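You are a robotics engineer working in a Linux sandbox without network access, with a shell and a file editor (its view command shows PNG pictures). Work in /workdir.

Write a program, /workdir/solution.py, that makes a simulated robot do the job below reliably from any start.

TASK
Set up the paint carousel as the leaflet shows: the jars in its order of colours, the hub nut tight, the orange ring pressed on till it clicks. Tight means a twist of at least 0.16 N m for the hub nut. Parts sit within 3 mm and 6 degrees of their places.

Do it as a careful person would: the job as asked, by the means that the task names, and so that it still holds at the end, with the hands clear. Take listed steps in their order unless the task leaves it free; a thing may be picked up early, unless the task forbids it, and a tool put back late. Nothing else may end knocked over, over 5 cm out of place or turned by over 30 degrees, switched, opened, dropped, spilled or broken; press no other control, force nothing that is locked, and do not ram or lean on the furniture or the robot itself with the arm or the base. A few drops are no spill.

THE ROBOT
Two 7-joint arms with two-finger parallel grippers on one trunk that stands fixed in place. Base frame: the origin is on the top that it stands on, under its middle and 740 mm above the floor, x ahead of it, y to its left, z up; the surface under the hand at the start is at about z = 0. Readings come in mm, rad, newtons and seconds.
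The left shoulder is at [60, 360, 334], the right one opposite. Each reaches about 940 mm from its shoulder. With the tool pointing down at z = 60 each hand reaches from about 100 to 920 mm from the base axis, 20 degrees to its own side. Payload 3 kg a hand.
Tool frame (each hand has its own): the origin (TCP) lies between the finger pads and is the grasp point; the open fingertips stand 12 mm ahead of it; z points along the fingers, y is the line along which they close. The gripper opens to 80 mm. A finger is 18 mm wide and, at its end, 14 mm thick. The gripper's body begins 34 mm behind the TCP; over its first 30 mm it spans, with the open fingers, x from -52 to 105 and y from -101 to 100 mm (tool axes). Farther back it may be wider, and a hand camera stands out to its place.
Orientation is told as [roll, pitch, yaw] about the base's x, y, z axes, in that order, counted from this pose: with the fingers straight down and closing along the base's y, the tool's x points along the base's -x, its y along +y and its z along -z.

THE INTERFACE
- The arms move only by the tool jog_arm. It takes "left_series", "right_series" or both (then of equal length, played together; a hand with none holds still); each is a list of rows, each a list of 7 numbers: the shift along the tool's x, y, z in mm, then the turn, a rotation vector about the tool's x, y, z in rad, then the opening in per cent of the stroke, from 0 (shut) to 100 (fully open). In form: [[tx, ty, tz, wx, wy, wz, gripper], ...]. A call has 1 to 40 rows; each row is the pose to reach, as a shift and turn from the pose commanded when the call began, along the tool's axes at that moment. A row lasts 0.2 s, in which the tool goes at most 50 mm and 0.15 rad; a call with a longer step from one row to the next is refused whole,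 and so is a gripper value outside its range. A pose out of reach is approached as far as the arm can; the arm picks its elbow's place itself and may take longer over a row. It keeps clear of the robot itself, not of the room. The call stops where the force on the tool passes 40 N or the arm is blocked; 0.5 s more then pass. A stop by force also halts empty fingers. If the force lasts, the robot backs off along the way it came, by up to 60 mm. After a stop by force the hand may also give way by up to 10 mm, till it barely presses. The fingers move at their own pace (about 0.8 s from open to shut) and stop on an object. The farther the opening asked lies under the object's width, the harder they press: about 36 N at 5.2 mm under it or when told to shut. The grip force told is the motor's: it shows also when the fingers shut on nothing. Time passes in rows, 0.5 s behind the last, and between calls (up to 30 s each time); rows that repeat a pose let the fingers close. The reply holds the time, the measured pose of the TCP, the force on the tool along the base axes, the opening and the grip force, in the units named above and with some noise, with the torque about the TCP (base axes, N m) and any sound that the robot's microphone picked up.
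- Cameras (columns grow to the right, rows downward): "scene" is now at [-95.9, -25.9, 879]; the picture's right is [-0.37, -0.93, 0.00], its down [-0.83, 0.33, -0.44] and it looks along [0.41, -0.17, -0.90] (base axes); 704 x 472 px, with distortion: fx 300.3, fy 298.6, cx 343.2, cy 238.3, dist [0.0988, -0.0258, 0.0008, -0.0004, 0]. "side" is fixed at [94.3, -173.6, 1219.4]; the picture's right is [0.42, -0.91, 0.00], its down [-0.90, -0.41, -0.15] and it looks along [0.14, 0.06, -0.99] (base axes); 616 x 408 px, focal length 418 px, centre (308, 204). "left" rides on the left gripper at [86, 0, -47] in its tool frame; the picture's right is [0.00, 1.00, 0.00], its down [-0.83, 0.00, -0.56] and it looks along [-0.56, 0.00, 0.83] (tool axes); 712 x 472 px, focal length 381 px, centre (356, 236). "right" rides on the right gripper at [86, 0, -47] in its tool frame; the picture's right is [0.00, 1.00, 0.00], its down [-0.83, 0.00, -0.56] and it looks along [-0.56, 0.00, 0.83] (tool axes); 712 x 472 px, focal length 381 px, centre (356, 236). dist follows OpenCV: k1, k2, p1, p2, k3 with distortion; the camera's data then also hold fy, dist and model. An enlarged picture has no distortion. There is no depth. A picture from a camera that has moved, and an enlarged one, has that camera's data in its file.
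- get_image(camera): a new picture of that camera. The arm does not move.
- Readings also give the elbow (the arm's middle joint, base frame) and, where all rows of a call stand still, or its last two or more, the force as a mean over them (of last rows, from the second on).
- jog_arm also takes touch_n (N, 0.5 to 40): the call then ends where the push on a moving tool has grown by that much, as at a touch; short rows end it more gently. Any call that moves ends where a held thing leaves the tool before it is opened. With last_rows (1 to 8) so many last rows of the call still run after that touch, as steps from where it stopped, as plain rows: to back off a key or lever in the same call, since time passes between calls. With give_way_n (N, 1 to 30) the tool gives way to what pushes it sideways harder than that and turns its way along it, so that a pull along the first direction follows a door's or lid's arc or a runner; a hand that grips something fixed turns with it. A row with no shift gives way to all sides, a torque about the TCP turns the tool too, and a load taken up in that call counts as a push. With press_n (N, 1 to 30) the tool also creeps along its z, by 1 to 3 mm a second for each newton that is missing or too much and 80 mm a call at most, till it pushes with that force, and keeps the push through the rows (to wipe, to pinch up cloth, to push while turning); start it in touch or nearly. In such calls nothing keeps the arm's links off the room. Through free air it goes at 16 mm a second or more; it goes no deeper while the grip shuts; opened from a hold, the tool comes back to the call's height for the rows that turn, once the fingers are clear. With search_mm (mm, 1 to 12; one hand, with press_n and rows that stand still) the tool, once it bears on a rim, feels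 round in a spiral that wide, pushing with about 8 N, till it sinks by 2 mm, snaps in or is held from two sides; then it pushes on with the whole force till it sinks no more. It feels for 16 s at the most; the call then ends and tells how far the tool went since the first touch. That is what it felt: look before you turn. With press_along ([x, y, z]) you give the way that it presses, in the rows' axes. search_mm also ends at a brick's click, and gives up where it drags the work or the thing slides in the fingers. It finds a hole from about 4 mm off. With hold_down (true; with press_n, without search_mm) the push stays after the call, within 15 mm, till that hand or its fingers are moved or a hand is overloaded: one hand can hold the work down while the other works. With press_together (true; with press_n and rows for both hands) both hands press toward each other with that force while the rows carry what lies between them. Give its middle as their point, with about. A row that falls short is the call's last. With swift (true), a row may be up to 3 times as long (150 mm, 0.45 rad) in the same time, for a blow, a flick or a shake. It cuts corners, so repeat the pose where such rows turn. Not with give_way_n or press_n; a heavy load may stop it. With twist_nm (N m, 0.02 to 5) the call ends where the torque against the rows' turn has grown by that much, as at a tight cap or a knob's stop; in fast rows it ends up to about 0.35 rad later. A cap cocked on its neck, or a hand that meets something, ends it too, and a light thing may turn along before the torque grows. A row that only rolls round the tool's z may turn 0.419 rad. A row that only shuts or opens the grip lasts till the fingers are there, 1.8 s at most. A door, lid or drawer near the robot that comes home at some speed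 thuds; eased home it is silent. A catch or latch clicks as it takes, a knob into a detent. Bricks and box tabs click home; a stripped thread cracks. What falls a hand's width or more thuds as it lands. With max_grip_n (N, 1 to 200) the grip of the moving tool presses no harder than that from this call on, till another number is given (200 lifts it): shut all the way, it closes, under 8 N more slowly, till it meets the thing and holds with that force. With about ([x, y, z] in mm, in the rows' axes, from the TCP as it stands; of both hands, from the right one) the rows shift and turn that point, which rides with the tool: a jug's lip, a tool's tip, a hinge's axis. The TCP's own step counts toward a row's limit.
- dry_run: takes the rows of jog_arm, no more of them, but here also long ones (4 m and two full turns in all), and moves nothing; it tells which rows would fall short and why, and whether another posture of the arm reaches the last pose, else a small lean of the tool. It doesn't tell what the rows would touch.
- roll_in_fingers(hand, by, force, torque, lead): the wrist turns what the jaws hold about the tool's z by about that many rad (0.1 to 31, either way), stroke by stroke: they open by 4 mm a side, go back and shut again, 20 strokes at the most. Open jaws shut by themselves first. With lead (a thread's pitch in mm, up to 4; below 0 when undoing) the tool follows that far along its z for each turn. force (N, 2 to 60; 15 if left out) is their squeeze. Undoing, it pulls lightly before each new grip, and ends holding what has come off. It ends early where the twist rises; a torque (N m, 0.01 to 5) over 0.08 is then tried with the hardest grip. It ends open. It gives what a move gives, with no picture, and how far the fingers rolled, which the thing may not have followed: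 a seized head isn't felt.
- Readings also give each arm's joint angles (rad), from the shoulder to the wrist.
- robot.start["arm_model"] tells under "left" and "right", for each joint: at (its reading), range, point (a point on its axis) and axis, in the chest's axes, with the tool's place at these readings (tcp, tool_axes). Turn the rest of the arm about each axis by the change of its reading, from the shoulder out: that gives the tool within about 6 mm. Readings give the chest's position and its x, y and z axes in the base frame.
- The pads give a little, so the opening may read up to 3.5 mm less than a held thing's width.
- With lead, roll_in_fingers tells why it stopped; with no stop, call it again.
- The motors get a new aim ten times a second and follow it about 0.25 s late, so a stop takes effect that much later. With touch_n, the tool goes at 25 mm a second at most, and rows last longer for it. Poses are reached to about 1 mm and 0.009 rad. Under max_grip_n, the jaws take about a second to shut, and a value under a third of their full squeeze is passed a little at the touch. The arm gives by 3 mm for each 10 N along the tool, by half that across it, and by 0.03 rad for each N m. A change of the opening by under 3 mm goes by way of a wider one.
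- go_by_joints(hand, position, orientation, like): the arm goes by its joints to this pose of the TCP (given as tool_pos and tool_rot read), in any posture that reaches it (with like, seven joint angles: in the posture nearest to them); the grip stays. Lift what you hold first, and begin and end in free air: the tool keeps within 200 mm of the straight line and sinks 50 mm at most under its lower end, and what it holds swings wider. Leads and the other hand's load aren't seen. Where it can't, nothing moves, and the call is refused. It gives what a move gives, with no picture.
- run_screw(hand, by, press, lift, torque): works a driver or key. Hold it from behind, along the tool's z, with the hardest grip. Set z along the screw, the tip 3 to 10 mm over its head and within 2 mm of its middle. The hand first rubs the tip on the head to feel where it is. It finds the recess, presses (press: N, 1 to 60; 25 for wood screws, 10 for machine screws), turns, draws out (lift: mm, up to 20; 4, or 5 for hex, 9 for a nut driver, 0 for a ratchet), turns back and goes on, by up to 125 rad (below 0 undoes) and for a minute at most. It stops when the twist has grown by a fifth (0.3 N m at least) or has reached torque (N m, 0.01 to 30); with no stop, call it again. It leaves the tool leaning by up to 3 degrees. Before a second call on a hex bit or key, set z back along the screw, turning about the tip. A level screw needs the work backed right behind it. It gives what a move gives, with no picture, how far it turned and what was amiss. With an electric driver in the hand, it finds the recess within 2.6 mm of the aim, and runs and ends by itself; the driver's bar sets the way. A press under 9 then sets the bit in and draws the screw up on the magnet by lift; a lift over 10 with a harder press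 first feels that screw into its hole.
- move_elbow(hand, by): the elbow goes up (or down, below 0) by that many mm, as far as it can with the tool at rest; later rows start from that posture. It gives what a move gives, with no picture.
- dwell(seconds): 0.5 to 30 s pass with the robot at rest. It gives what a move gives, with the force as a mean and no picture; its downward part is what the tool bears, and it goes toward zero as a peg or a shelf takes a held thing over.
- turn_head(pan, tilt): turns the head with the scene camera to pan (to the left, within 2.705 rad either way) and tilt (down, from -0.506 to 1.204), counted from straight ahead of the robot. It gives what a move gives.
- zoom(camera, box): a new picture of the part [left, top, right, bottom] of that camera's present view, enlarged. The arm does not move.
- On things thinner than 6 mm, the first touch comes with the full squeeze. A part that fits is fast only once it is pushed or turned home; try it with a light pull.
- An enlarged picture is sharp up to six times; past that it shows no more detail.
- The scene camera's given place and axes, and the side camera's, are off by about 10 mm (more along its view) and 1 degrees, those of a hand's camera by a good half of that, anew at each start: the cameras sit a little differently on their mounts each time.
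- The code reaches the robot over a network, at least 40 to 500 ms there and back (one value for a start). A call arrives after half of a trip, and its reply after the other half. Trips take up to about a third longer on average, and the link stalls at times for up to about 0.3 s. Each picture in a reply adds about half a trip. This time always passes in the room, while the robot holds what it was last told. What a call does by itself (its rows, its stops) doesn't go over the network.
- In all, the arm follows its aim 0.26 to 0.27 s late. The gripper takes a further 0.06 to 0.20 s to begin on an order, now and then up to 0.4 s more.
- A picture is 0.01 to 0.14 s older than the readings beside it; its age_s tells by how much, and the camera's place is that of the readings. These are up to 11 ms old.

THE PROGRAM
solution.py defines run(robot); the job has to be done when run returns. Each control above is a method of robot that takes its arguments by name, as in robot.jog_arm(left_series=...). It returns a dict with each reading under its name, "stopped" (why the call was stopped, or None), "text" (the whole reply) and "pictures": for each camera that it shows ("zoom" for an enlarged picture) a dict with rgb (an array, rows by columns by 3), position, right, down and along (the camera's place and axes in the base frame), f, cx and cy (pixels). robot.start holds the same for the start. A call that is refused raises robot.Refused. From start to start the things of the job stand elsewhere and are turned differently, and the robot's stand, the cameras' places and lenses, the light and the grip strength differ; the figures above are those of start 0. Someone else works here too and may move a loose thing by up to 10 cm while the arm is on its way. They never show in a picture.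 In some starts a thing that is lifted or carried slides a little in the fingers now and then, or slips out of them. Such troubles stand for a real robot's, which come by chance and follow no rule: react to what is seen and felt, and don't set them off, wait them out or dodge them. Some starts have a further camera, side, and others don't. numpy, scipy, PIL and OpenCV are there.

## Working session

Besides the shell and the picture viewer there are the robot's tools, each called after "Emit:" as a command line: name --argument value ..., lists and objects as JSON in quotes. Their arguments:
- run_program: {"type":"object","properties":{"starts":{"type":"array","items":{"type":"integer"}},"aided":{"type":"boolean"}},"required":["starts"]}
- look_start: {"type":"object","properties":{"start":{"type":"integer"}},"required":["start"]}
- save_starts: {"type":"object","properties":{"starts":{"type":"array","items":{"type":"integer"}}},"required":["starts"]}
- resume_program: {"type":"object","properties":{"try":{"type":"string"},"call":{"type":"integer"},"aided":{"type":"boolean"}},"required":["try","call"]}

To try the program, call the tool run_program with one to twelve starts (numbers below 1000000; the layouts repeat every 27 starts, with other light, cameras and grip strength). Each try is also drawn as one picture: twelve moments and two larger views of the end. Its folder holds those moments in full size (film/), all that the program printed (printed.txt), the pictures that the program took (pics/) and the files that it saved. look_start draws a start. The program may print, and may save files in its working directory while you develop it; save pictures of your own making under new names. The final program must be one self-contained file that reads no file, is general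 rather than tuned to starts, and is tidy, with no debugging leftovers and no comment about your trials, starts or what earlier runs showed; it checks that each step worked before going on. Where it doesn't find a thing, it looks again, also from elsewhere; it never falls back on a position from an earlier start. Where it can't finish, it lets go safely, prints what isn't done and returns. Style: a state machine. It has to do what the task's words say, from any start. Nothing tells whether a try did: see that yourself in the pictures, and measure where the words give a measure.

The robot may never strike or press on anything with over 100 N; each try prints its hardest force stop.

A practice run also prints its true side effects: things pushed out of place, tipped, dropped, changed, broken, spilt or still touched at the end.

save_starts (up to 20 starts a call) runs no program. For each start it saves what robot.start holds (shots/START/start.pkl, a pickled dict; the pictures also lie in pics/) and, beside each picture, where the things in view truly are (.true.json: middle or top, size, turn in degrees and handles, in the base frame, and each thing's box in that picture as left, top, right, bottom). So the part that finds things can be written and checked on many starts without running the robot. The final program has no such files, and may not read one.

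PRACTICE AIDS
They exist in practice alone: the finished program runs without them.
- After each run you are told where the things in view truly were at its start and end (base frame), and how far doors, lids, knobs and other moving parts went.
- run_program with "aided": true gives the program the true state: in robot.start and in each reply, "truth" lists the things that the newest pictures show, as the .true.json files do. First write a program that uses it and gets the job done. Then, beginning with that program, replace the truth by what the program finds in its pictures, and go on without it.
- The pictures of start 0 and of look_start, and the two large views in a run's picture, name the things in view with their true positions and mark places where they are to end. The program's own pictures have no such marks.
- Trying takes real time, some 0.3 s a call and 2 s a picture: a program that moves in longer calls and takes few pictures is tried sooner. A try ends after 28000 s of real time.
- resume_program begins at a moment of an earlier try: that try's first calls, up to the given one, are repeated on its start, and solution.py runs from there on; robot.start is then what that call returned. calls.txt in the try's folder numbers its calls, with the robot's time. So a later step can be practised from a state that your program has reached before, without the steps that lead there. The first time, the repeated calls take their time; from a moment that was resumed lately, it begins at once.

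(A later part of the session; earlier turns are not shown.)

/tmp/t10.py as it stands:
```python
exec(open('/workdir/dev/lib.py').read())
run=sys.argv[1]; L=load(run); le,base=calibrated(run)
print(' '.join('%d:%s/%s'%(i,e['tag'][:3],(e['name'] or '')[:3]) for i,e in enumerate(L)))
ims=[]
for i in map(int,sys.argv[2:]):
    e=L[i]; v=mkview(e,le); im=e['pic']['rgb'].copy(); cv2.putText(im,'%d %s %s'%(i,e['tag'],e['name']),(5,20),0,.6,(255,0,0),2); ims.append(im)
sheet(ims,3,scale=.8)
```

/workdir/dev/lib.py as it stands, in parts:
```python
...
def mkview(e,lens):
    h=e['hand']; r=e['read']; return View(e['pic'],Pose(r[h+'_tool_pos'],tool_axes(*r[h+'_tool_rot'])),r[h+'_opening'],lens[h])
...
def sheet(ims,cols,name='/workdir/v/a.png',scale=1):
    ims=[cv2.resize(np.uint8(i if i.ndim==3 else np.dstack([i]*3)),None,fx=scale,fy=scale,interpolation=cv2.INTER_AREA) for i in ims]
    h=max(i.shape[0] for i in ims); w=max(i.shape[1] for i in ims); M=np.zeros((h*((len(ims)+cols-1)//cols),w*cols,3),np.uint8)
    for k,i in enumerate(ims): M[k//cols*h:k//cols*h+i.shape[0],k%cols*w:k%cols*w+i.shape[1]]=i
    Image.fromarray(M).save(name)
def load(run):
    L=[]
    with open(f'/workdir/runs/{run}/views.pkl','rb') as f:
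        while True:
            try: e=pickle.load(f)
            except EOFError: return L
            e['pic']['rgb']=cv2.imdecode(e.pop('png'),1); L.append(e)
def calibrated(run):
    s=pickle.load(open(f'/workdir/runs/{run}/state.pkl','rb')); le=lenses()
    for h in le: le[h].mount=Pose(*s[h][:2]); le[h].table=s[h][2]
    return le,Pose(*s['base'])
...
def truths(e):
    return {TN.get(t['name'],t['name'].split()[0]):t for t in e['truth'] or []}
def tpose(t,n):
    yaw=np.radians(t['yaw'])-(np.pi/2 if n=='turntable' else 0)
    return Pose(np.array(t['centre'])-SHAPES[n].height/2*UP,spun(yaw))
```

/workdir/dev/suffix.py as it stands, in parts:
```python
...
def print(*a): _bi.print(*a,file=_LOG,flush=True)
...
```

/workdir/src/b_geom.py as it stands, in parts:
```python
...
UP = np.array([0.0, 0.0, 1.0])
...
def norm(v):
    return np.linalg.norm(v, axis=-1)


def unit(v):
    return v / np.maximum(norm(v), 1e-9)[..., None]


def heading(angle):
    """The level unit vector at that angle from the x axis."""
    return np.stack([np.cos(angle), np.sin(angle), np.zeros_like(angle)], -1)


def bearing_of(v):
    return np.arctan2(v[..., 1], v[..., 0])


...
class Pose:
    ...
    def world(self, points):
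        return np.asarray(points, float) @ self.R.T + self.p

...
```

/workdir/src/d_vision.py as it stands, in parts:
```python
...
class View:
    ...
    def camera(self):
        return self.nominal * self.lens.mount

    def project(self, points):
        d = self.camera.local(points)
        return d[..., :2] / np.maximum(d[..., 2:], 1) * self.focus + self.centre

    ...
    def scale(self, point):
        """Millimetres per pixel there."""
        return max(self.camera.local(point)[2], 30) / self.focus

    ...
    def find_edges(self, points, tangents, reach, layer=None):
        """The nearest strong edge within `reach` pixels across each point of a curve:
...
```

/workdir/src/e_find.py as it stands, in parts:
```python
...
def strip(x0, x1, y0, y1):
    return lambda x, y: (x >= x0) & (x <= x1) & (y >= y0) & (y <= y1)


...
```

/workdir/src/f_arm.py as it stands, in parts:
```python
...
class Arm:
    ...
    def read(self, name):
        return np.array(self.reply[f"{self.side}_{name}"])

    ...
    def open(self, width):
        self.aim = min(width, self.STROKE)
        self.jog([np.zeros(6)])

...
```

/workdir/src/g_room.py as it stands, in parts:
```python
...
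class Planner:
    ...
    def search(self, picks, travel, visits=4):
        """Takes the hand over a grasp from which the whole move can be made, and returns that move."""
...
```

View /workdir/v/a.png

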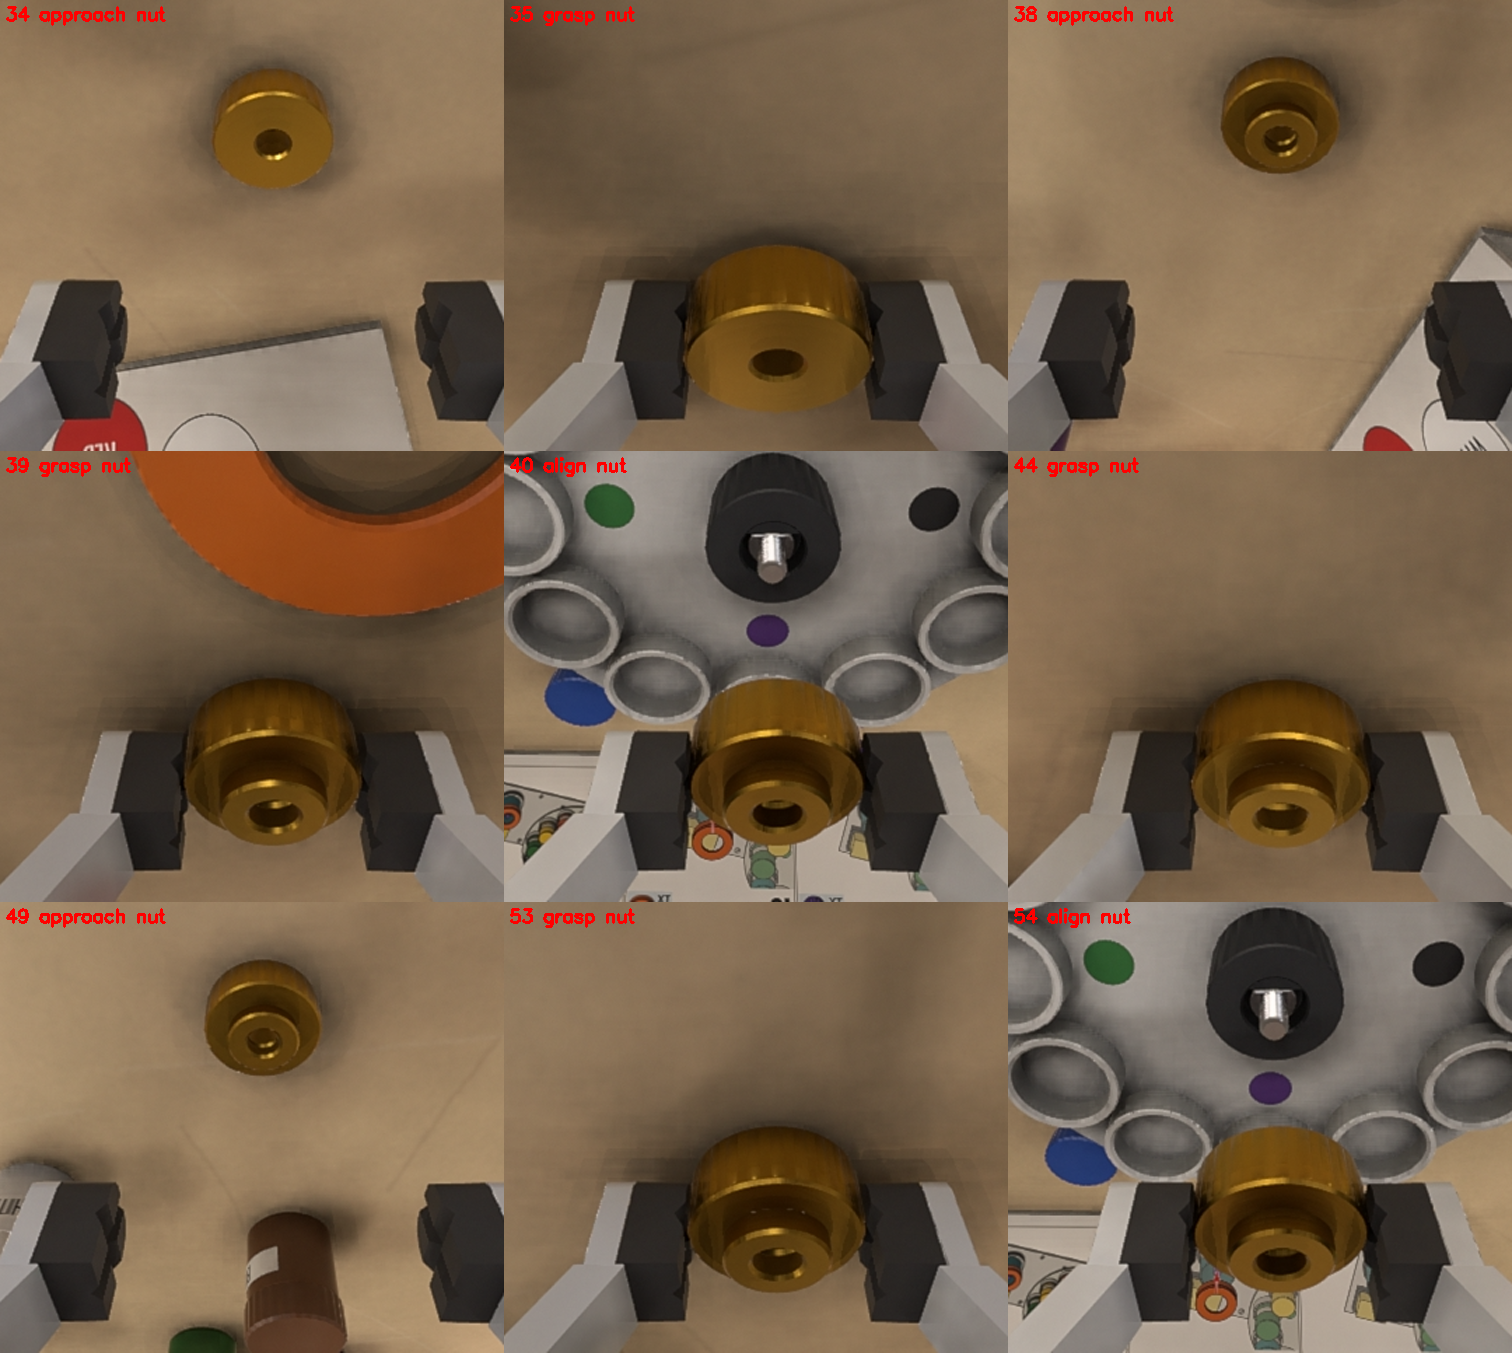

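```bash
cd /workdir && cat > /tmp/t13.py <<'E'
import re,glob,sys,ast
import numpy as np
for f in sorted(glob.glob(f'/workdir/runs/{sys.argv[1]}*/log.txt')):
    st=None; last=None; out=[]
    for k,l in enumerate(open(f)):
        if k>3000: break
        m=re.match(r'([A-Z_]+) (\w+) real',l)
        if m: st,name=m.groups()
        if "('TRUE'" in l:
            t=ast.literal_eval(l[l.index("('TRUE'"):].strip())
            if st=='GRASP': last=(name,t)
            if st=='ALIGN' and last and last[0]==name:
                d=np.array(t[5])-last[1][5]
                if np.abs(d).max()>1.6 or abs(t[3]-last[1][3])>1: out.append(f'  slide {k} {name} {d.round(1)} tilt {last[1][3]}->{t[3]}')
            if st in('SEARCH',) and slip: out.append(f'     then {t[1]} tilt {t[3]}'); slip=False
        if 'left the tool' in l and 'jog' in l:
            slip=True; out.append(f'  slip {k} {st} {name} '+re.search(r'\[.*?\]',l).group(0)+(' thud' if 'thud' in l else ''))
        if k==0: slip=False
    print(f.split('/')[-2]); print('\n'.join(out))
E
python3 /tmp/t13.py 02[78]; ls runs/028_start6; grep -n "cup" runs/028_start6/log.txt | head -30 | cut -c1-200
```

```text
027_start0

027_start4

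028_start1

028_start2

028_start3
  slip 210 CARRY turntable [326.3, -449.8, 192.7]
     then [297.0, -465.0, 16.0] tilt 0
  slip 299 CARRY nut [521.1, 321.1, 79.8]
028_start5
  slip 85 CARRY nut [480.4, 380.9, 81.5] thud
028_start6
  slip 393 CARRY orange [438.2, -63.0, 187.1] thud
     then [563.0, 23.0, 21.0] tilt 0
  slip 560 CARRY teal [188.1, 224.0, 91.5]
     then [180.0, 224.0, 21.0] tilt 0
  slip 736 CARRY purple [303.4, 110.1, 96.0]
     then [306.0, 114.0, 21.0] tilt 0
  slip 837 CARRY brown [570.9, 114.7, 97.5]
     then [565.0, 106.0, 21.0] tilt 0
  slip 868 CARRY brown [456.1, 6.8, 187.7] thud
     then [533.0, 113.0, 21.0] tilt 0
  slip 1082 CARRY cup [403.7, 66.4, 187.8] thud
     then [448.0, 150.0, 26.0] tilt 89
028_start7

028_start8

028_start9

calls.txt
film
film.png
log.txt
pics
printed.txt
solution.py
state.pkl
views.pkl
33:   parts {'bearing': [271.0, -246.0], 'nut': [247.0, -159.0], 'red': [407.0, 303.0], 'orange': [255.0, -96.0], 'yellow': [244.0, 289.0], 'green': [287.0, 187.0], 'teal': [172.0, 224.0], 'blue': [23
165:PLAN cup real 387
169:APPROACH cup real 402
172:   recognise cup [333.91  21.34   0.  ] [-0.6   0.24  0.  ] 0.000 q 0.89 n 107 [-0.99 -0.73  0.32] 0.7699358
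173:GRASP cup real 404
180:CARRY cup real 411
183:ALIGN cup real 416
186:SET_DOWN cup real 418
190:RELEASE cup real 425
193:VERIFY cup real 428
195:   recognise cup [379.61 199.16   0.  ] [-0.39 -0.84  0.  ] 0.000 q 0.93 n 107 [-0.86 -0.67  0.3 ] 0.9290109
196:CHOOSE cup real 429
405:   parts {'green': [287.0, 187.0], 'blue': [233.0, 45.0], 'pink': [497.0, -215.0], 'brown': [572.0, 115.0], 'black': [456.0, 129.0], 'cup': [380.0, 199.0], 'ring': [518.0, 214.0], 'orange': [563.0
588:   parts {'blue': [232.0, 45.0], 'purple': [304.0, 112.0], 'pink': [497.0, -216.0], 'brown': [572.0, 115.0], 'black': [456.0, 128.0], 'grey': [527.0, 312.0], 'white': [118.0, 110.0], 'sponge': [58
749:   parts {'brown': [570.0, 115.0], 'black': [455.0, 129.0], 'white': [117.0, 111.0], 'cup': [380.0, 199.0], 'scrubber': [337.0, 368.0], 'ring': [517.0, 215.0], 'purple': [306.0, 114.0]}
851:   parts {'black': [456.0, 129.0], 'grey': [527.0, 312.0], 'cup': [379.0, 199.0], 'ring': [518.0, 215.0], 'brown': [565.0, 106.0]}
880:   parts {'black': [455.0, 129.0], 'cup': [380.0, 200.0], 'ring': [517.0, 215.0], 'brown': [533.0, 113.0]}
1064:PLAN cup real 1329
1070:APPROACH cup real 1336
1073:   recognise cup [379.74 199.14   0.  ] [-0.37 -0.7   0.  ] 0.000 q 0.90 n 107 [-0.89 -0.72  0.29] 0.71661437
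1074:GRASP cup real 1339
1081:CARRY cup real 1345
1085:cup: the left arm was stopped: stopped in row 12 (left hand): the held thing left the tool; the commanded pose is now the measured one
1086:RECOVER cup real 1348
1088:SEARCH cup real 1349
1120:cup: it is not to be seen anywhere
1121:FINISH cup real 1394
1123:Not done: cup, scrubber, ring
```

```bash
cd /workdir && grep -n "^PLAN purple" runs/028_start8/log.txt | head; n=$(grep -n "^PLAN purple" runs/028_start8/log.txt | head -1 | cut -d: -f1); sed -n "$n,$((n+48))p" runs/028_start8/log.txt | cut -c1-260
```

```text
722:PLAN purple real 916
769:PLAN purple real 954
814:PLAN purple real 989
860:PLAN purple real 1027
906:PLAN purple real 1064
952:PLAN purple real 1102
999:PLAN purple real 1135
PLAN purple real 916
   offers 0.0  [('left', 4, np.float64(12.0)), ('right', 4, np.float64(9.0))]
    584 788.4 jog l 3  [396.8, -203.5, 183.1] [0.005, 0.007, -2.339] F [-0.4, 1.0, -0.1] Mz -0.01 o 47.7 q3 0.178
    585 792.8 go_ l 0  [300.5, 779.9, 410.1] [0.004, -0.001, 1.052] F [-0.9, -0.2, -0.3] Mz 0.03 o 47.7 q3 -0.052
    dry 1 fall short: row 1 (row 1: the arm would meet the robot's body; short by 660.0 mm and 0.349 rad; another posture of the arm reaches the last pose)
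    dry 1 fall short: row 1 (row 1: the arm would meet the robot's body; short by 583.0 mm and 0.314 rad; no clear posture reaches the last pose from here; it does with the tool turned by [0.262, 0.0, 0.0] rad about the base axes)
    dry 1 fall short: row 1 (row 1: the arm would meet the robot's body; short by 524.0 mm and 0.297 rad; another posture of the arm reaches the last pose)
    590 799.0 go_ r 0  [131.0, 86.4, 185.1] [0.0, -0.002, -1.571] F [-0.8, -0.3, -0.3] Mz 0.01 o 47.9 q3 0.314
    dry 2 fall short: row 1 (row 1: the arm would meet the robot's body; short by 54.0 mm and 0.0 rad; another posture of the arm reaches the last pose)
    dry 1 fall short: row 1 (row 1: the arm would meet the robot's body; short by 29.0 mm and 0.087 rad; another posture of the arm reaches the last pose)
    dry 1 fall short: row 1 (row 1: the arm would meet the robot's body; short by 41.0 mm and 0.209 rad; another posture of the arm reaches the last pose)
    REFUSED go_by_joints it found no way there; nothing moved
    dry 1 fall short: row 1 (row 1: the arm would meet the robot's body; short by 41.0 mm and 0.209 rad; another posture of the arm reaches the last pose)
    595 802.0 go_ r 0  [411.2, -63.0, 230.2] [0.0, -0.005, -2.287] F [-0.6, 0.1, 0.4] Mz 0.0 o 47.9 q3 -0.016
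    596 804.6 go_ r 0  [411.9, -63.9, 230.1] [0.004, -0.002, -3.03] F [-0.3, -0.2, -0.1] Mz -0.03 o 47.9 q3 0.031
    REFUSED go_by_joints it found no way there; nothing moved
    dry 5 fall short: row 5 (row 5: the arm would meet the robot's body; short by 23.0 mm and 0.052 rad; another posture of the arm reaches the last pose)
    599 807.1 go_ r 0  [130.6, 86.9, 184.7] [0.002, -0.004, -2.098] F [-0.2, 0.4, -0.7] Mz 0.01 o 47.9 q3 0.175
    dry 2 fall short: row 1 (row 1: the arm would meet the robot's body; short by 45.0 mm and 0.0 rad; another posture of the arm reaches the last pose)
    dry 1 fall short: row 1 (row 1: the arm would meet the robot's body; short by 11.0 mm and 0.017 rad; another posture of the arm reaches the last pose)
    dry 1 fall short: row 1 (row 1: the arm would meet the robot's body; short by 38.0 mm and 0.105 rad; no clear posture reaches the last pose from here; it does with the tool turned by [0.227, 0.14, 0.0] rad about the base axes)
    604 808.9 go_ r 0  [131.0, 86.9, 184.8] [0.0, -0.004, -1.829] F [-0.4, -0.5, -0.5] Mz 0.03 o 47.9 q3 0.175
    dry 2 fall short: row 1 (row 1: the arm would meet the robot's body; short by 54.0 mm and 0.0 rad; another posture of the arm reaches the last pose)
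    dry 1 fall short: row 1 (row 1: the arm would meet the robot's body; short by 11.0 mm and 0.035 rad; another posture of the arm reaches the last pose)
    dry 1 fall short: row 1 (row 1: the arm would meet the robot's body; short by 43.0 mm and 0.209 rad; no clear posture reaches the last pose from here; it does with the tool turned by [-0.07, 0.262, 0.0] rad about the base axes)
    REFUSED go_by_joints it found no way there; nothing moved
    610 812.5 jog r 6  [24.4, 176.5, 186.0] [0.0, 0.002, -1.309] F [-0.5, 0.0, -0.1] Mz -0.02 o 47.9 q3 0.789
    dry 1 fall short: row 1 (row 1: joint 7 at its end (1 is at the shoulder); short by 350.0 mm and 1.955 rad; another posture of the arm reaches the last pose)
    dry 1 fall short: row 1 (row 1: joint 2, 7 at its end (1 is at the shoulder); short by 323.0 mm and 1.466 rad; another posture of the arm reaches the last pose)
  TROUBLE the right arm has no way to its rest
purple: the right arm has no way to its rest
RECOVER purple real 939
    614 815.1 jog r 1  [24.6, 176.5, 186.1] [0.0, 0.004, -1.311] F [0.0, -0.3, 0.2] Mz 0.01 o 59.9 q3 0.789
SEARCH purple real 940
    dry 1 fall short: row 1 (row 1: joint 2, 7 at its end (1 is at the shoulder); short by 79.0 mm and 1.728 rad; another posture of the arm reaches the last pose)
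    dry 1 fall short: row 1 (row 1: joint 2, 7 at its end (1 is at the shoulder); short by 46.0 mm and 0.698 rad; another posture of the arm reaches the last pose)
    REFUSED go_by_joints it found no way there; nothing moved
    619 818.6 jog r 5  [30.4, 105.0, 267.4] [0.004, 0.351, -1.571] F [0.9, -1.0, -0.9] Mz -0.02 o 59.9 q3 2.08
    620 819.9 jog r 1  [30.3, 104.7, 267.4] [0.004, 0.352, -1.571] F [0.0, -0.4, 0.0] Mz -0.02 o 80.2 q3 2.082
    pic 66 right ('TRUE', [31.0, 87.0, 21.0], -169.0, 0, 'in tool', [-101.6, -0.2, 225.2])
    dry 1 fall short: row 1 (row 1: the arm would meet the robot's body; short by 27.0 mm and 2.164 rad; another posture of the arm reaches the last pose)
    623 825.1 go_ r 0  [411.5, -63.4, 267.2] [0.002, 0.354, -2.503] F [-0.4, 0.7, -0.9] Mz 0.02 o 80.2 q3 -0.281
    624 830.4 go_ r 0  [411.8, -64.2, 267.5] [0.002, 0.351, 0.093] F [-0.3, -0.2, -0.3] Mz -0.01 o 80.2 q3 -0.038
    625 833.1 go_ r 0  [22.5, 72.8, 265.6] [0.004, 0.345, 1.051] F [-0.1, -0.2, -0.7] Mz -0.02 o 80.2 q3 -0.133
    pic 67 right ('TRUE', [31.0, 87.0, 21.0], -169.0, 0, 'in tool', [-98.3, -1.2, 224.6])
   parts {'brown': [258.0, 194.0], 'black': [149.0, 66.0], 'white': [218.0, -2.0], 'purple': [31.0, 87.0]}
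CHOOSE purple real 954
PLAN purple real 954
   offers 0.0  [('left', 4, np.float64(12.1)), ('right', 4, np.float64(9.1))]
```

```bash
cd /workdir && cat > /tmp/t14.py <<'E'
import re,glob,sys
import numpy as np
np.set_printoptions(precision=2,suppress=True)
D=[];Z=[]
for f in sorted(glob.glob('/workdir/runs/02[78]*/log.txt')):
    L=open(f).read().split('\n')[:1300]
    for i,l in enumerate(L):
        m=re.match(r'\s+recognise (\w+) \[(.*?)\]',l)
        if m and i+5<len(L) and L[i+1].startswith('GRASP'):
            t=np.array(m.group(2).split(),float)[:2]
            try: P=[eval(re.search(r'\} (\[.*?\]) (\[.*?\])',x).group(1)) for x in L[i+2:i+6]]; R=eval(re.search(r'\} (\[.*?\]) (\[.*?\])',L[i+2]).group(2))
            except Exception: continue
            if abs(R[1])>.05: continue
            P=np.array(P); D.append(P[:,:2]-t)
D=np.array(D); print(D.shape,'sd per stage',D.std(0),'mean',D.mean(0))
X=D.transpose(0,2,1).reshape(-1,4); print(np.corrcoef(X.T))
print('pct',np.percentile(np.linalg.norm(D[:,2],axis=1),[50,90,99]))
E
python3 /tmp/t14.py; grep -h -A7 "^THREAD" runs/027_start0/log.txt runs/028_start{1,2,6,7,8,9}/log.txt | grep -v "^--" | cut -c1-150 | awk 'NR%8!=2 && NR%8!=0'
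```

```text
(166, 4, 2) sd per stage [[1.   0.96]
 [0.73 0.71]
 [0.64 0.69]
 [0.64 0.69]] mean [[ 0.01  0.03]
 [ 0.05 -0.07]
 [-0.02  0.02]
 [-0.02  0.02]]
[[ 1.   -0.18 -0.06 -0.05]
 [-0.18  1.   -0.32 -0.31]
 [-0.06 -0.32  1.    0.98]
 [-0.05 -0.31  0.98  1.  ]]
pct [0.75 1.45 2.15]
THREAD nut real 261
    175 298.7 jog r 5 {'touch_n': 4} [320.4, -159.9, 124.5] [-0.002, -0.002, -2.88] F [-0.7, 1.2, -0.2] Mz 0.01 o 31.0 q3 0.187
    176 300.8 jog r 8 {'touch_n': 4} [320.2, -160.0, 115.4] [-0.002, -0.002, -2.88] F [-0.5, 0.2, 0.4] Mz -0.05 o 30.7 q3 0.188 stopped in row 7 (righ
    177 304.1 jog r 13 {'press_n': 3} [320.1, -160.2, 115.0] [0.004, 0.001, 1.901] F [-0.4, -0.6, 3.1] Mz 0.01 o 30.7 q3 0.391
    178 307.8 jog r 15 {'twist_nm': 0.1} [320.0, -159.9, 114.5] [-0.005, 0.002, -1.325] F [-4.6, 0.1, 5.1] Mz -0.01 o 30.7 q3 0.932
    179 309.4 jog r 1  [320.0, -159.8, 114.4] [-0.003, 0.002, -1.325] F [1.0, 0.1, -0.7] Mz 0.0 o 45.7 q3 0.932
THREAD nut real 421
    175 306.9 jog l 5 {'touch_n': 4} [370.8, -109.4, 125.0] [0.0, 0.003, 0.005] F [0.1, -1.0, -0.4] Mz -0.02 o 31.6 q3 0.422
    176 308.9 jog l 8 {'touch_n': 4} [369.8, -110.0, 116.0] [0.0, 0.003, -0.003] F [-0.5, -0.7, -0.2] Mz -0.02 o 31.6 q3 0.414 stopped in row 6 (left 
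    177 312.1 jog l 13 {'press_n': 3} [370.0, -109.8, 115.7] [0.0, 0.004, -1.503] F [0.0, 0.5, 2.2] Mz -0.03 o 31.6 q3 0.661
    178 316.1 jog l 16 {'twist_nm': 0.1} [370.1, -110.3, 114.9] [-0.002, 0.0, 1.513] F [-0.4, 0.4, 2.5] Mz -0.03 o 31.6 q3 1.133
    179 317.4 jog l 1  [370.0, -110.2, 114.1] [-0.002, 0.0, 1.513] F [-0.5, -0.5, -0.1] Mz -0.03 o 45.7 q3 1.129
THREAD nut real 390
    179 248.8 jog r 5 {'touch_n': 4} [369.2, -10.3, 122.9] [-0.005, -0.004, -2.615] F [-0.2, -0.7, -1.9] Mz 0.0 o 31.5 q3 0.044
    180 250.4 jog r 8 {'touch_n': 4} [368.4, -9.5, 117.4] [-0.012, 0.004, -2.614] F [1.2, -0.1, -1.1] Mz -0.02 o 31.5 q3 0.049 stopped in row 5 (right
  TROUBLE it does not meet the stud as it should
nut: it does not meet the stud as it should
RECOVER nut real 395
THREAD nut real 399
    184 256.9 jog r 5 {'touch_n': 4} [369.2, -9.6, 124.2] [-0.007, -0.002, -2.614] F [0.4, 0.0, -0.4] Mz 0.01 o 31.5 q3 0.061
    185 259.0 jog r 9 {'touch_n': 4} [369.3, -10.6, 113.7] [-0.005, -0.002, -2.615] F [0.0, 0.1, -0.2] Mz 0.01 o 31.5 q3 0.061 stopped in row 8 (right
    186 262.2 jog r 13 {'press_n': 3} [369.5, -9.2, 113.4] [-0.002, -0.007, 2.166] F [-0.1, 4.3, 1.1] Mz 0.0 o 31.5 q3 -0.082
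    187 265.8 jog r 15 {'twist_nm': 0.1} [370.4, -10.5, 112.8] [0.0, 0.004, -1.077] F [1.5, -0.7, 3.4] Mz 0.03 o 31.3 q3 -0.496
    188 267.2 jog r 1  [370.4, -10.6, 112.7] [0.0, 0.004, -1.08] F [-0.3, 0.5, 0.7] Mz 0.0 o 46.3 q3 -0.496
THREAD nut real 528
    228 411.4 jog l 5 {'touch_n': 4} [370.3, -111.5, 123.8] [0.001, -0.007, -0.004] F [-0.4, 0.4, -1.0] Mz 0.01 o 31.8 q3 0.407
    229 413.7 jog l 8 {'touch_n': 4} [370.8, -110.0, 114.3] [0.004, -0.005, -0.004] F [0.1, -0.8, -0.5] Mz -0.02 o 31.8 q3 0.396 stopped in row 7 (lef
    230 417.2 jog l 13 {'press_n': 3} [370.2, -111.0, 114.2] [0.005, -0.002, -1.517] F [-3.2, 0.0, 2.8] Mz -0.03 o 31.8 q3 0.651
    231 421.3 jog l 16 {'twist_nm': 0.1} [370.0, -109.2, 113.4] [-0.005, -0.001, 1.519] F [-3.1, 4.9, 4.5] Mz 0.03 o 31.8 q3 1.122
    232 423.0 jog l 1  [370.0, -109.2, 113.4] [-0.005, -0.002, 1.515] F [0.4, -0.2, 0.6] Mz -0.03 o 45.7 q3 1.122
THREAD nut real 457
    203 354.8 jog l 5 {'touch_n': 4} [370.7, -110.1, 123.7] [0.004, -0.002, 0.001] F [0.1, -0.1, -0.6] Mz -0.02 o 31.5 q3 0.04
    204 356.8 jog l 8 {'touch_n': 4} [371.6, -110.1, 117.9] [-0.003, 0.0, 0.0] F [-0.4, -0.6, -1.1] Mz 0.01 o 30.9 q3 0.044 stopped in row 6 (left han
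    205 360.3 jog l 13 {'press_n': 3} [370.0, -111.1, 114.7] [-0.002, -0.007, -1.506] F [-3.9, -2.1, 4.2] Mz -0.02 o 30.7 q3 0.318
    206 364.2 jog l 15 {'twist_nm': 0.1} [369.9, -108.7, 113.9] [0.0, 0.001, 1.704] F [-6.1, 2.3, 4.1] Mz -0.05 o 30.7 q3 0.855
    207 365.9 jog l 1  [369.9, -108.7, 113.9] [0.0, 0.001, 1.702] F [-0.4, 0.7, 0.7] Mz -0.01 o 46.0 q3 0.855
THREAD nut real 479
    220 347.2 jog l 5 {'touch_n': 4} [319.8, -160.3, 124.1] [-0.002, 0.004, 0.009] F [0.2, 0.4, -0.6] Mz -0.01 o 31.5 q3 0.305
    221 349.4 jog l 8 {'touch_n': 4} [320.1, -160.2, 114.2] [0.002, 0.002, 0.003] F [0.7, 0.6, 0.9] Mz -0.02 o 31.1 q3 0.297 stopped in row 8 (left ha
    222 352.6 jog l 13 {'press_n': 3} [320.0, -159.4, 113.7] [-0.001, 0.004, -1.499] F [-0.2, 5.1, 4.0] Mz -0.01 o 30.9 q3 0.559
    223 356.4 jog l 16 {'twist_nm': 0.1} [319.8, -160.5, 113.3] [-0.002, 0.002, 1.445] F [-0.8, -2.5, 1.9] Mz 0.0 o 30.9 q3 1.075
    224 357.9 jog l 1  [319.8, -160.4, 113.2] [-0.002, 0.002, 1.444] F [-0.4, 0.7, -0.2] Mz 0.01 o 45.8 q3 1.075
THREAD nut real 382
    152 247.5 jog l 5 {'touch_n': 4} [370.9, -61.2, 124.6] [0.0, -0.005, 0.258] F [0.1, -0.3, -0.6] Mz 0.01 o 31.0 q3 0.044
    153 249.3 jog l 8 {'touch_n': 4} [370.6, -60.1, 115.6] [0.0, -0.005, 0.258] F [0.4, 1.3, -0.2] Mz 0.0 o 31.2 q3 0.042 stopped in row 6 (left hand)
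    154 252.5 jog l 13 {'press_n': 3} [370.1, -60.5, 115.1] [0.004, -0.003, -1.241] F [-3.1, -2.0, 3.4] Mz 0.03 o 30.8 q3 0.293
    155 256.3 jog l 16 {'twist_nm': 0.1} [369.9, -59.5, 114.4] [-0.004, 0.002, 1.773] F [-4.8, 2.5, 4.8] Mz -0.01 o 30.8 q3 0.85
    156 257.7 jog l 1  [369.8, -59.5, 114.3] [-0.004, 0.002, 1.771] F [-0.3, -0.9, 0.3] Mz -0.03 o 45.4 q3 0.852
```

```bash
cd /workdir && cat > /tmp/t15.py <<'E'
exec(open('/workdir/dev/lib.py').read())
# crops around true part: run idx:name
ims=[]
for a in sys.argv[1:]:
    run,i,n=a.split(':'); 
    if run not in globals().setdefault('C',{}): C[run]=(load(run),calibrated(run))
    L,(le,base)=C[run]; e=L[int(i)]; v=mkview(e,le); T=truths(e)
    p=np.array(T[n]['centre'],float) if n in T else v.tool.world([0,0,70.])
    u=v.project(p); s=int(50/v.scale(p))
    c=cv2.getRectSubPix(e['pic']['rgb'],(2*s,2*s),tuple(map(float,u))); c=cv2.resize(c,(380,380),interpolation=cv2.INTER_CUBIC)
    cv2.putText(c,'%s %s'%(i,n),(5,20),0,.6,(255,0,0),2); ims.append(c)
sheet(ims,4)
E
python3 - <<'E'
exec(open('/workdir/dev/lib.py').read())
L=load('028_start6'); print(' '.join('%d:%s/%s'%(i,e['tag'][:3],(e['name'] or '')[:3]) for i,e in enumerate(L) if i>90))
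L=load('028_start2'); print(' '.join('%d:%s/%s'%(i,e['tag'][:3],(e['name'] or '')[:3]) for i,e in enumerate(L) if i<24 or i>84))
E
```

```text
91:sea/bro 92:app/bro 93:gra/bro 94:sea/bro 95:sea/bro 96:app/bro 97:gra/bro 98:ali/bro 99:ver/bro 100:app/bla 101:gra/bla 102:ali/bla 103:ver/bla 104:app/gre 105:gra/gre 106:ali/gre 107:ver/gre 108:app/whi 109:gra/whi 110:ali/whi 111:ver/whi 112:app/spo 113:gra/spo 114:ali/spo 115:ver/spo 116:app/cup 117:gra/cup 118:sea/cup 119:sea/cup 120:sea/cup 121:sea/cup 122:sea/cup 123:sea/cup 124:sea/cup 125:sea/cup 126:sea/cup 127:sea/cup
0:sur/ 1:sur/ 2:sur/ 3:sur/ 4:cal/ 5:cal/ 6:cal/ 7:cal/ 8:cal/ 9:cal/ 10:app/bea 11:gra/bea 12:ali/bea 13:ver/bea 14:app/spo 15:gra/spo 16:ali/spo 17:ver/spo 18:app/scr 19:gra/scr 20:ali/scr 21:ver/scr 22:app/tur 23:gra/tur 85:ali/whi 86:ver/whi 87:app/spo 88:gra/spo 89:ali/spo 90:ver/spo 91:app/cup 92:gra/cup 93:ali/cup 94:ver/cup 95:app/scr 96:gra/scr 97:ali/scr 98:ver/scr 99:sea/scr 100:sea/scr 101:sea/scr 102:sea/scr 103:sea/scr 104:sea/scr 105:sea/scr 106:sea/scr 107:sea/scr 108:sea/scr
```

```bash
cd /workdir && python3 /tmp/t15.py 028_start6:118:cup 028_start6:119:cup 028_start6:116:cup 028_start6:96:brown 028_start6:100:black 028_start6:104:grey 028_start6:108:white 028_start2:10:bearing 028_start2:14:sponge 028_start2:18:scrubber 028_start2:98:scrubber 028_start6:111:white
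```

```text
(no output)
```

View /workdir/v/a.png

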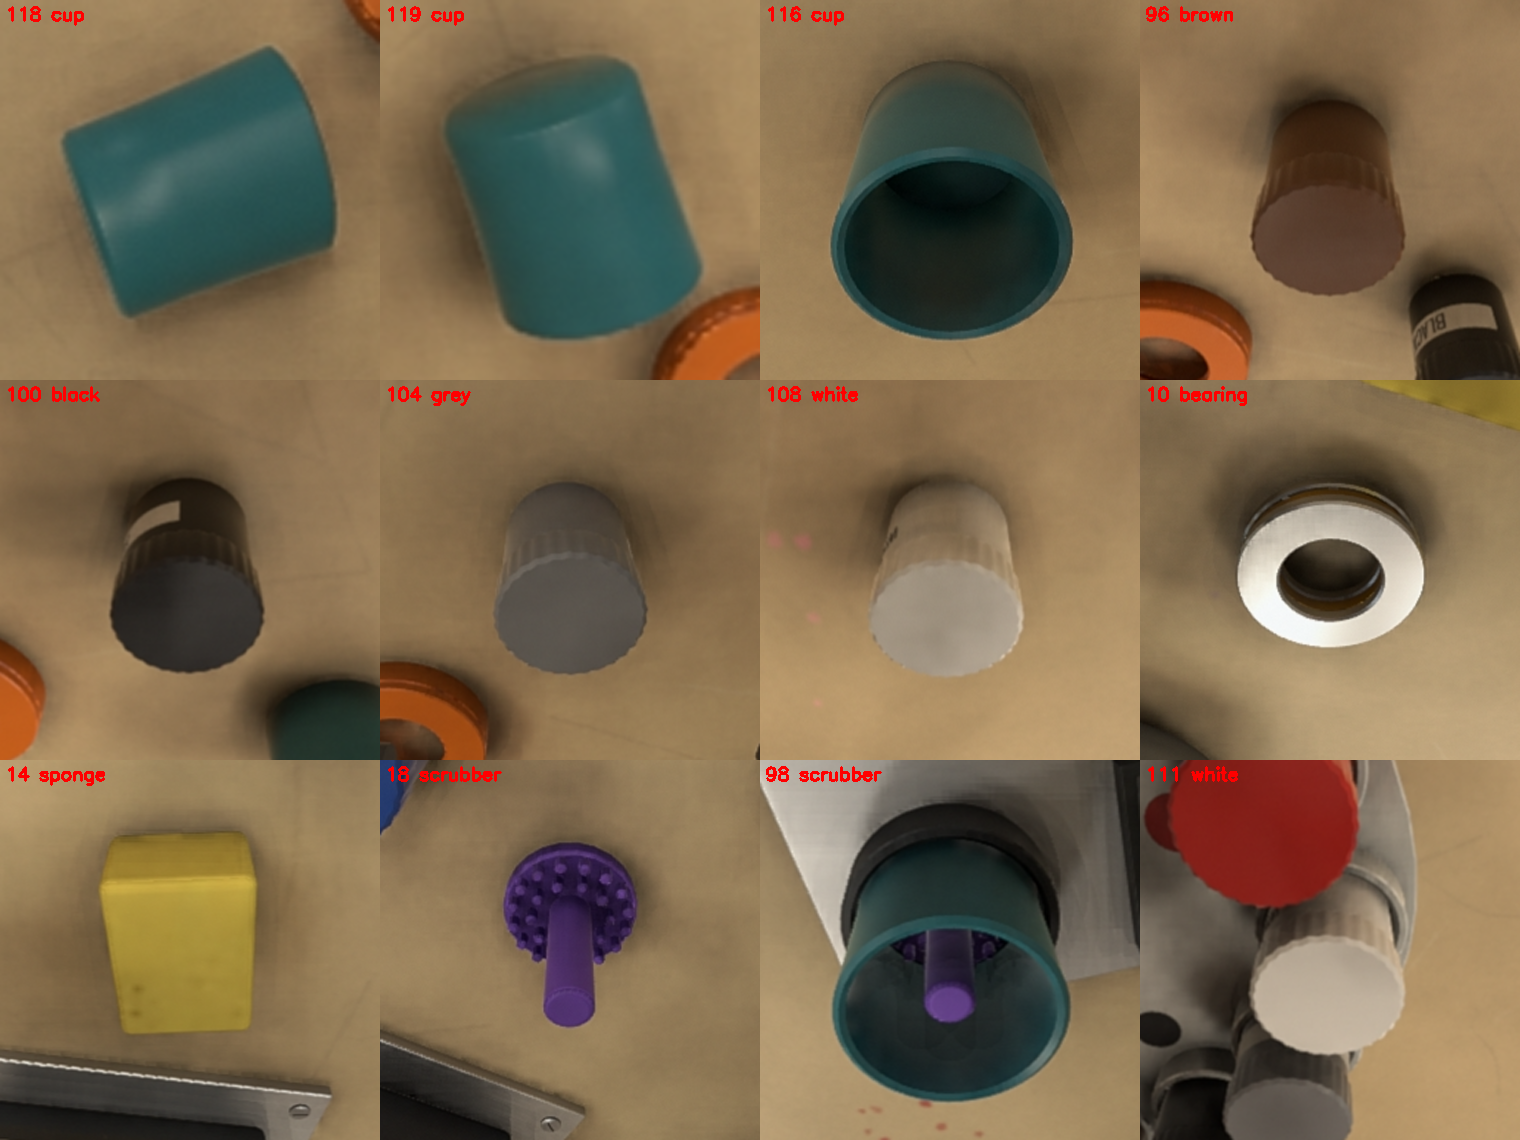

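```bash
cd /workdir && cat > /tmp/t16.py <<'E'
exec(open('/workdir/dev/lib.py').read())
R=[];TOP=[];FOOT=[]
zs=np.arange(2,42,2.)
for run in ['028_start6','028_start2','028_start7']:
  L=load(run); le,base=calibrated(run)
  for i,e in enumerate(L):
    T=truths(e); n=e['name']
    if e['tag']=='approach' and n in T and n in('black','blue','red','green','purple','teal'):
        v=mkview(e,le); tp=tpose(T[n],n); eye=v.camera.p-tp.p; sp=np.arccos(17.2/norm(eye[:2])); row=[]
        for s in(-1,1):
            d=heading(bearing_of(eye)+s*sp); P=tp.p+17.2*d+zs[:,None]*UP
            px,nr,ok=v.find_edges(P,np.tile(UP,(len(zs),1)),5)
            g=((v.project(P+d)-v.project(P))*nr).sum(1); row.append(np.where(ok,17.2+((px-v.project(P))*nr).sum(1)/g,np.nan))
        R.append(np.mean(row,0))
        # near/far rims
        u=unit(eye*[1,1,0]); out=[]
        for r,z,s in((17.5,42,-1),(17.5,42,1),(16.5,0,1)):
            P=np.array([tp.p+s*r*u+z*UP]); px,nr,ok=v.find_edges(P,np.array([np.cross(UP,u)]),5)
            g=((v.project(P+s*u)-v.project(P))*nr).sum(1); out.append(r+(((px-v.project(P))*nr).sum(1)/g)[0])
        TOP.append(out)
print(np.c_[zs,np.nanmedian(R,0),np.nanstd(R,0)].T); print(np.median(TOP,0),np.std(TOP,0),len(TOP))
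E
python3 /tmp/t16.py; python3 /tmp/t10.py 028_start6 112 113 114 116 117 118 >/dev/null; ls pics | head
```

```text
[[ 2.    4.    6.    8.   10.   12.   14.   16.   18.   20.   22.   24.   26.   28.   30.   32.   34.   36.   38.   40.  ]
 [16.81 16.6  16.73 16.74 16.69 16.87 16.83 16.54 16.69 16.64 16.51 16.65 17.05 17.24 17.52 17.53 17.67 17.75 17.84 17.81]
 [ 0.54  0.47  0.31  0.35  0.37  0.25  0.43  0.32  0.26  0.19  0.33  0.38  0.29  0.39  0.4   0.2   0.19  0.18  0.15  0.09]]
[16.7  17.88 16.04] [0.45 0.83 0.66] 22
```

```bash
cd /workdir && ls runs/*/pics 2>/dev/null | grep -i zoom | head -4; f=$(ls runs/*/pics/*zoom*.json | head -1); echo $f; cat $f; echo; cat $(dirname $f)/$(ls $(dirname $f) | grep -E "right.json|left.json" | head -1); grep -n "zoom" dev/*.py | head; grep -h -B2 -A12 "snap" runs/02[0-5]*/printed.txt | head -60 | cut -c1-220
```

```text
001_zoom.json
001_zoom.png
002_zoom.json
002_zoom.png
runs/002_start0/pics/001_zoom.json
{"position": [387.9, -222.0, 424.1], "right": [0.0008, 1.0, -0.0001], "down": [0.8271, -0.0006, 0.5621], "along": [0.5621, -0.0005, -0.8271], "f": 1124.1, "cx": 845.7, "cy": 253.7, "age_s": 0.112}
{"position": [477.3, 203.1, 393.1], "right": [0.0007, 1.0, -0.0002], "down": [0.8267, -0.0005, 0.5627], "along": [0.5627, -0.0006, -0.8267], "f": 381.0, "cx": 356.0, "cy": 236.0, "age_s": 0.114}dev/base0.py:28:    def zoom_at(s,h,P,size):
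dev/base0.py:33:        return s.call('zoom',camera=h,box=[u-w,v-hh,u+w,v+hh])
dev/base0.py:46:        r=s.call('get_image',camera=h) if size is None else s.zoom_at(h,P,size)
dev/e1.py:11:    b.zoom_at('right',[345,-140,70],90)
dev/e1.py:13:    b.zoom_at('right',[345,-140,70],90)
dev/e1.py:15:    b.zoom_at('right',[345,-140,70],70)
dev/e1.py:17:    b.zoom_at('right',[321,-549,30],70)
dev/e1.py:19:    b.zoom_at('right',[321,-549,30],70)
dev/e8.py:16:    r=b.call('zoom',camera='scene',box=[100,50,604,388]); b.log.append(dict(hand='scene',tag='scene',pic=r['pictures']['zoom'],truth=r.get('truth'))); pickle.dump(b.log,open('log.pkl','wb'))
dev/e8.py:20:        grip(b,'right',30); b.call('dwell',seconds=0.5); r=b.zoom_at('left',[430,-130,265],90); b.log.append(dict(hand='left',tag='hand',pic=r['pictures']['zoom'],read={k:v for k,v in b.last.items() if k not in('pictures','text')})); pickle.dump(b.log,open('log.pkl','wb'))
```

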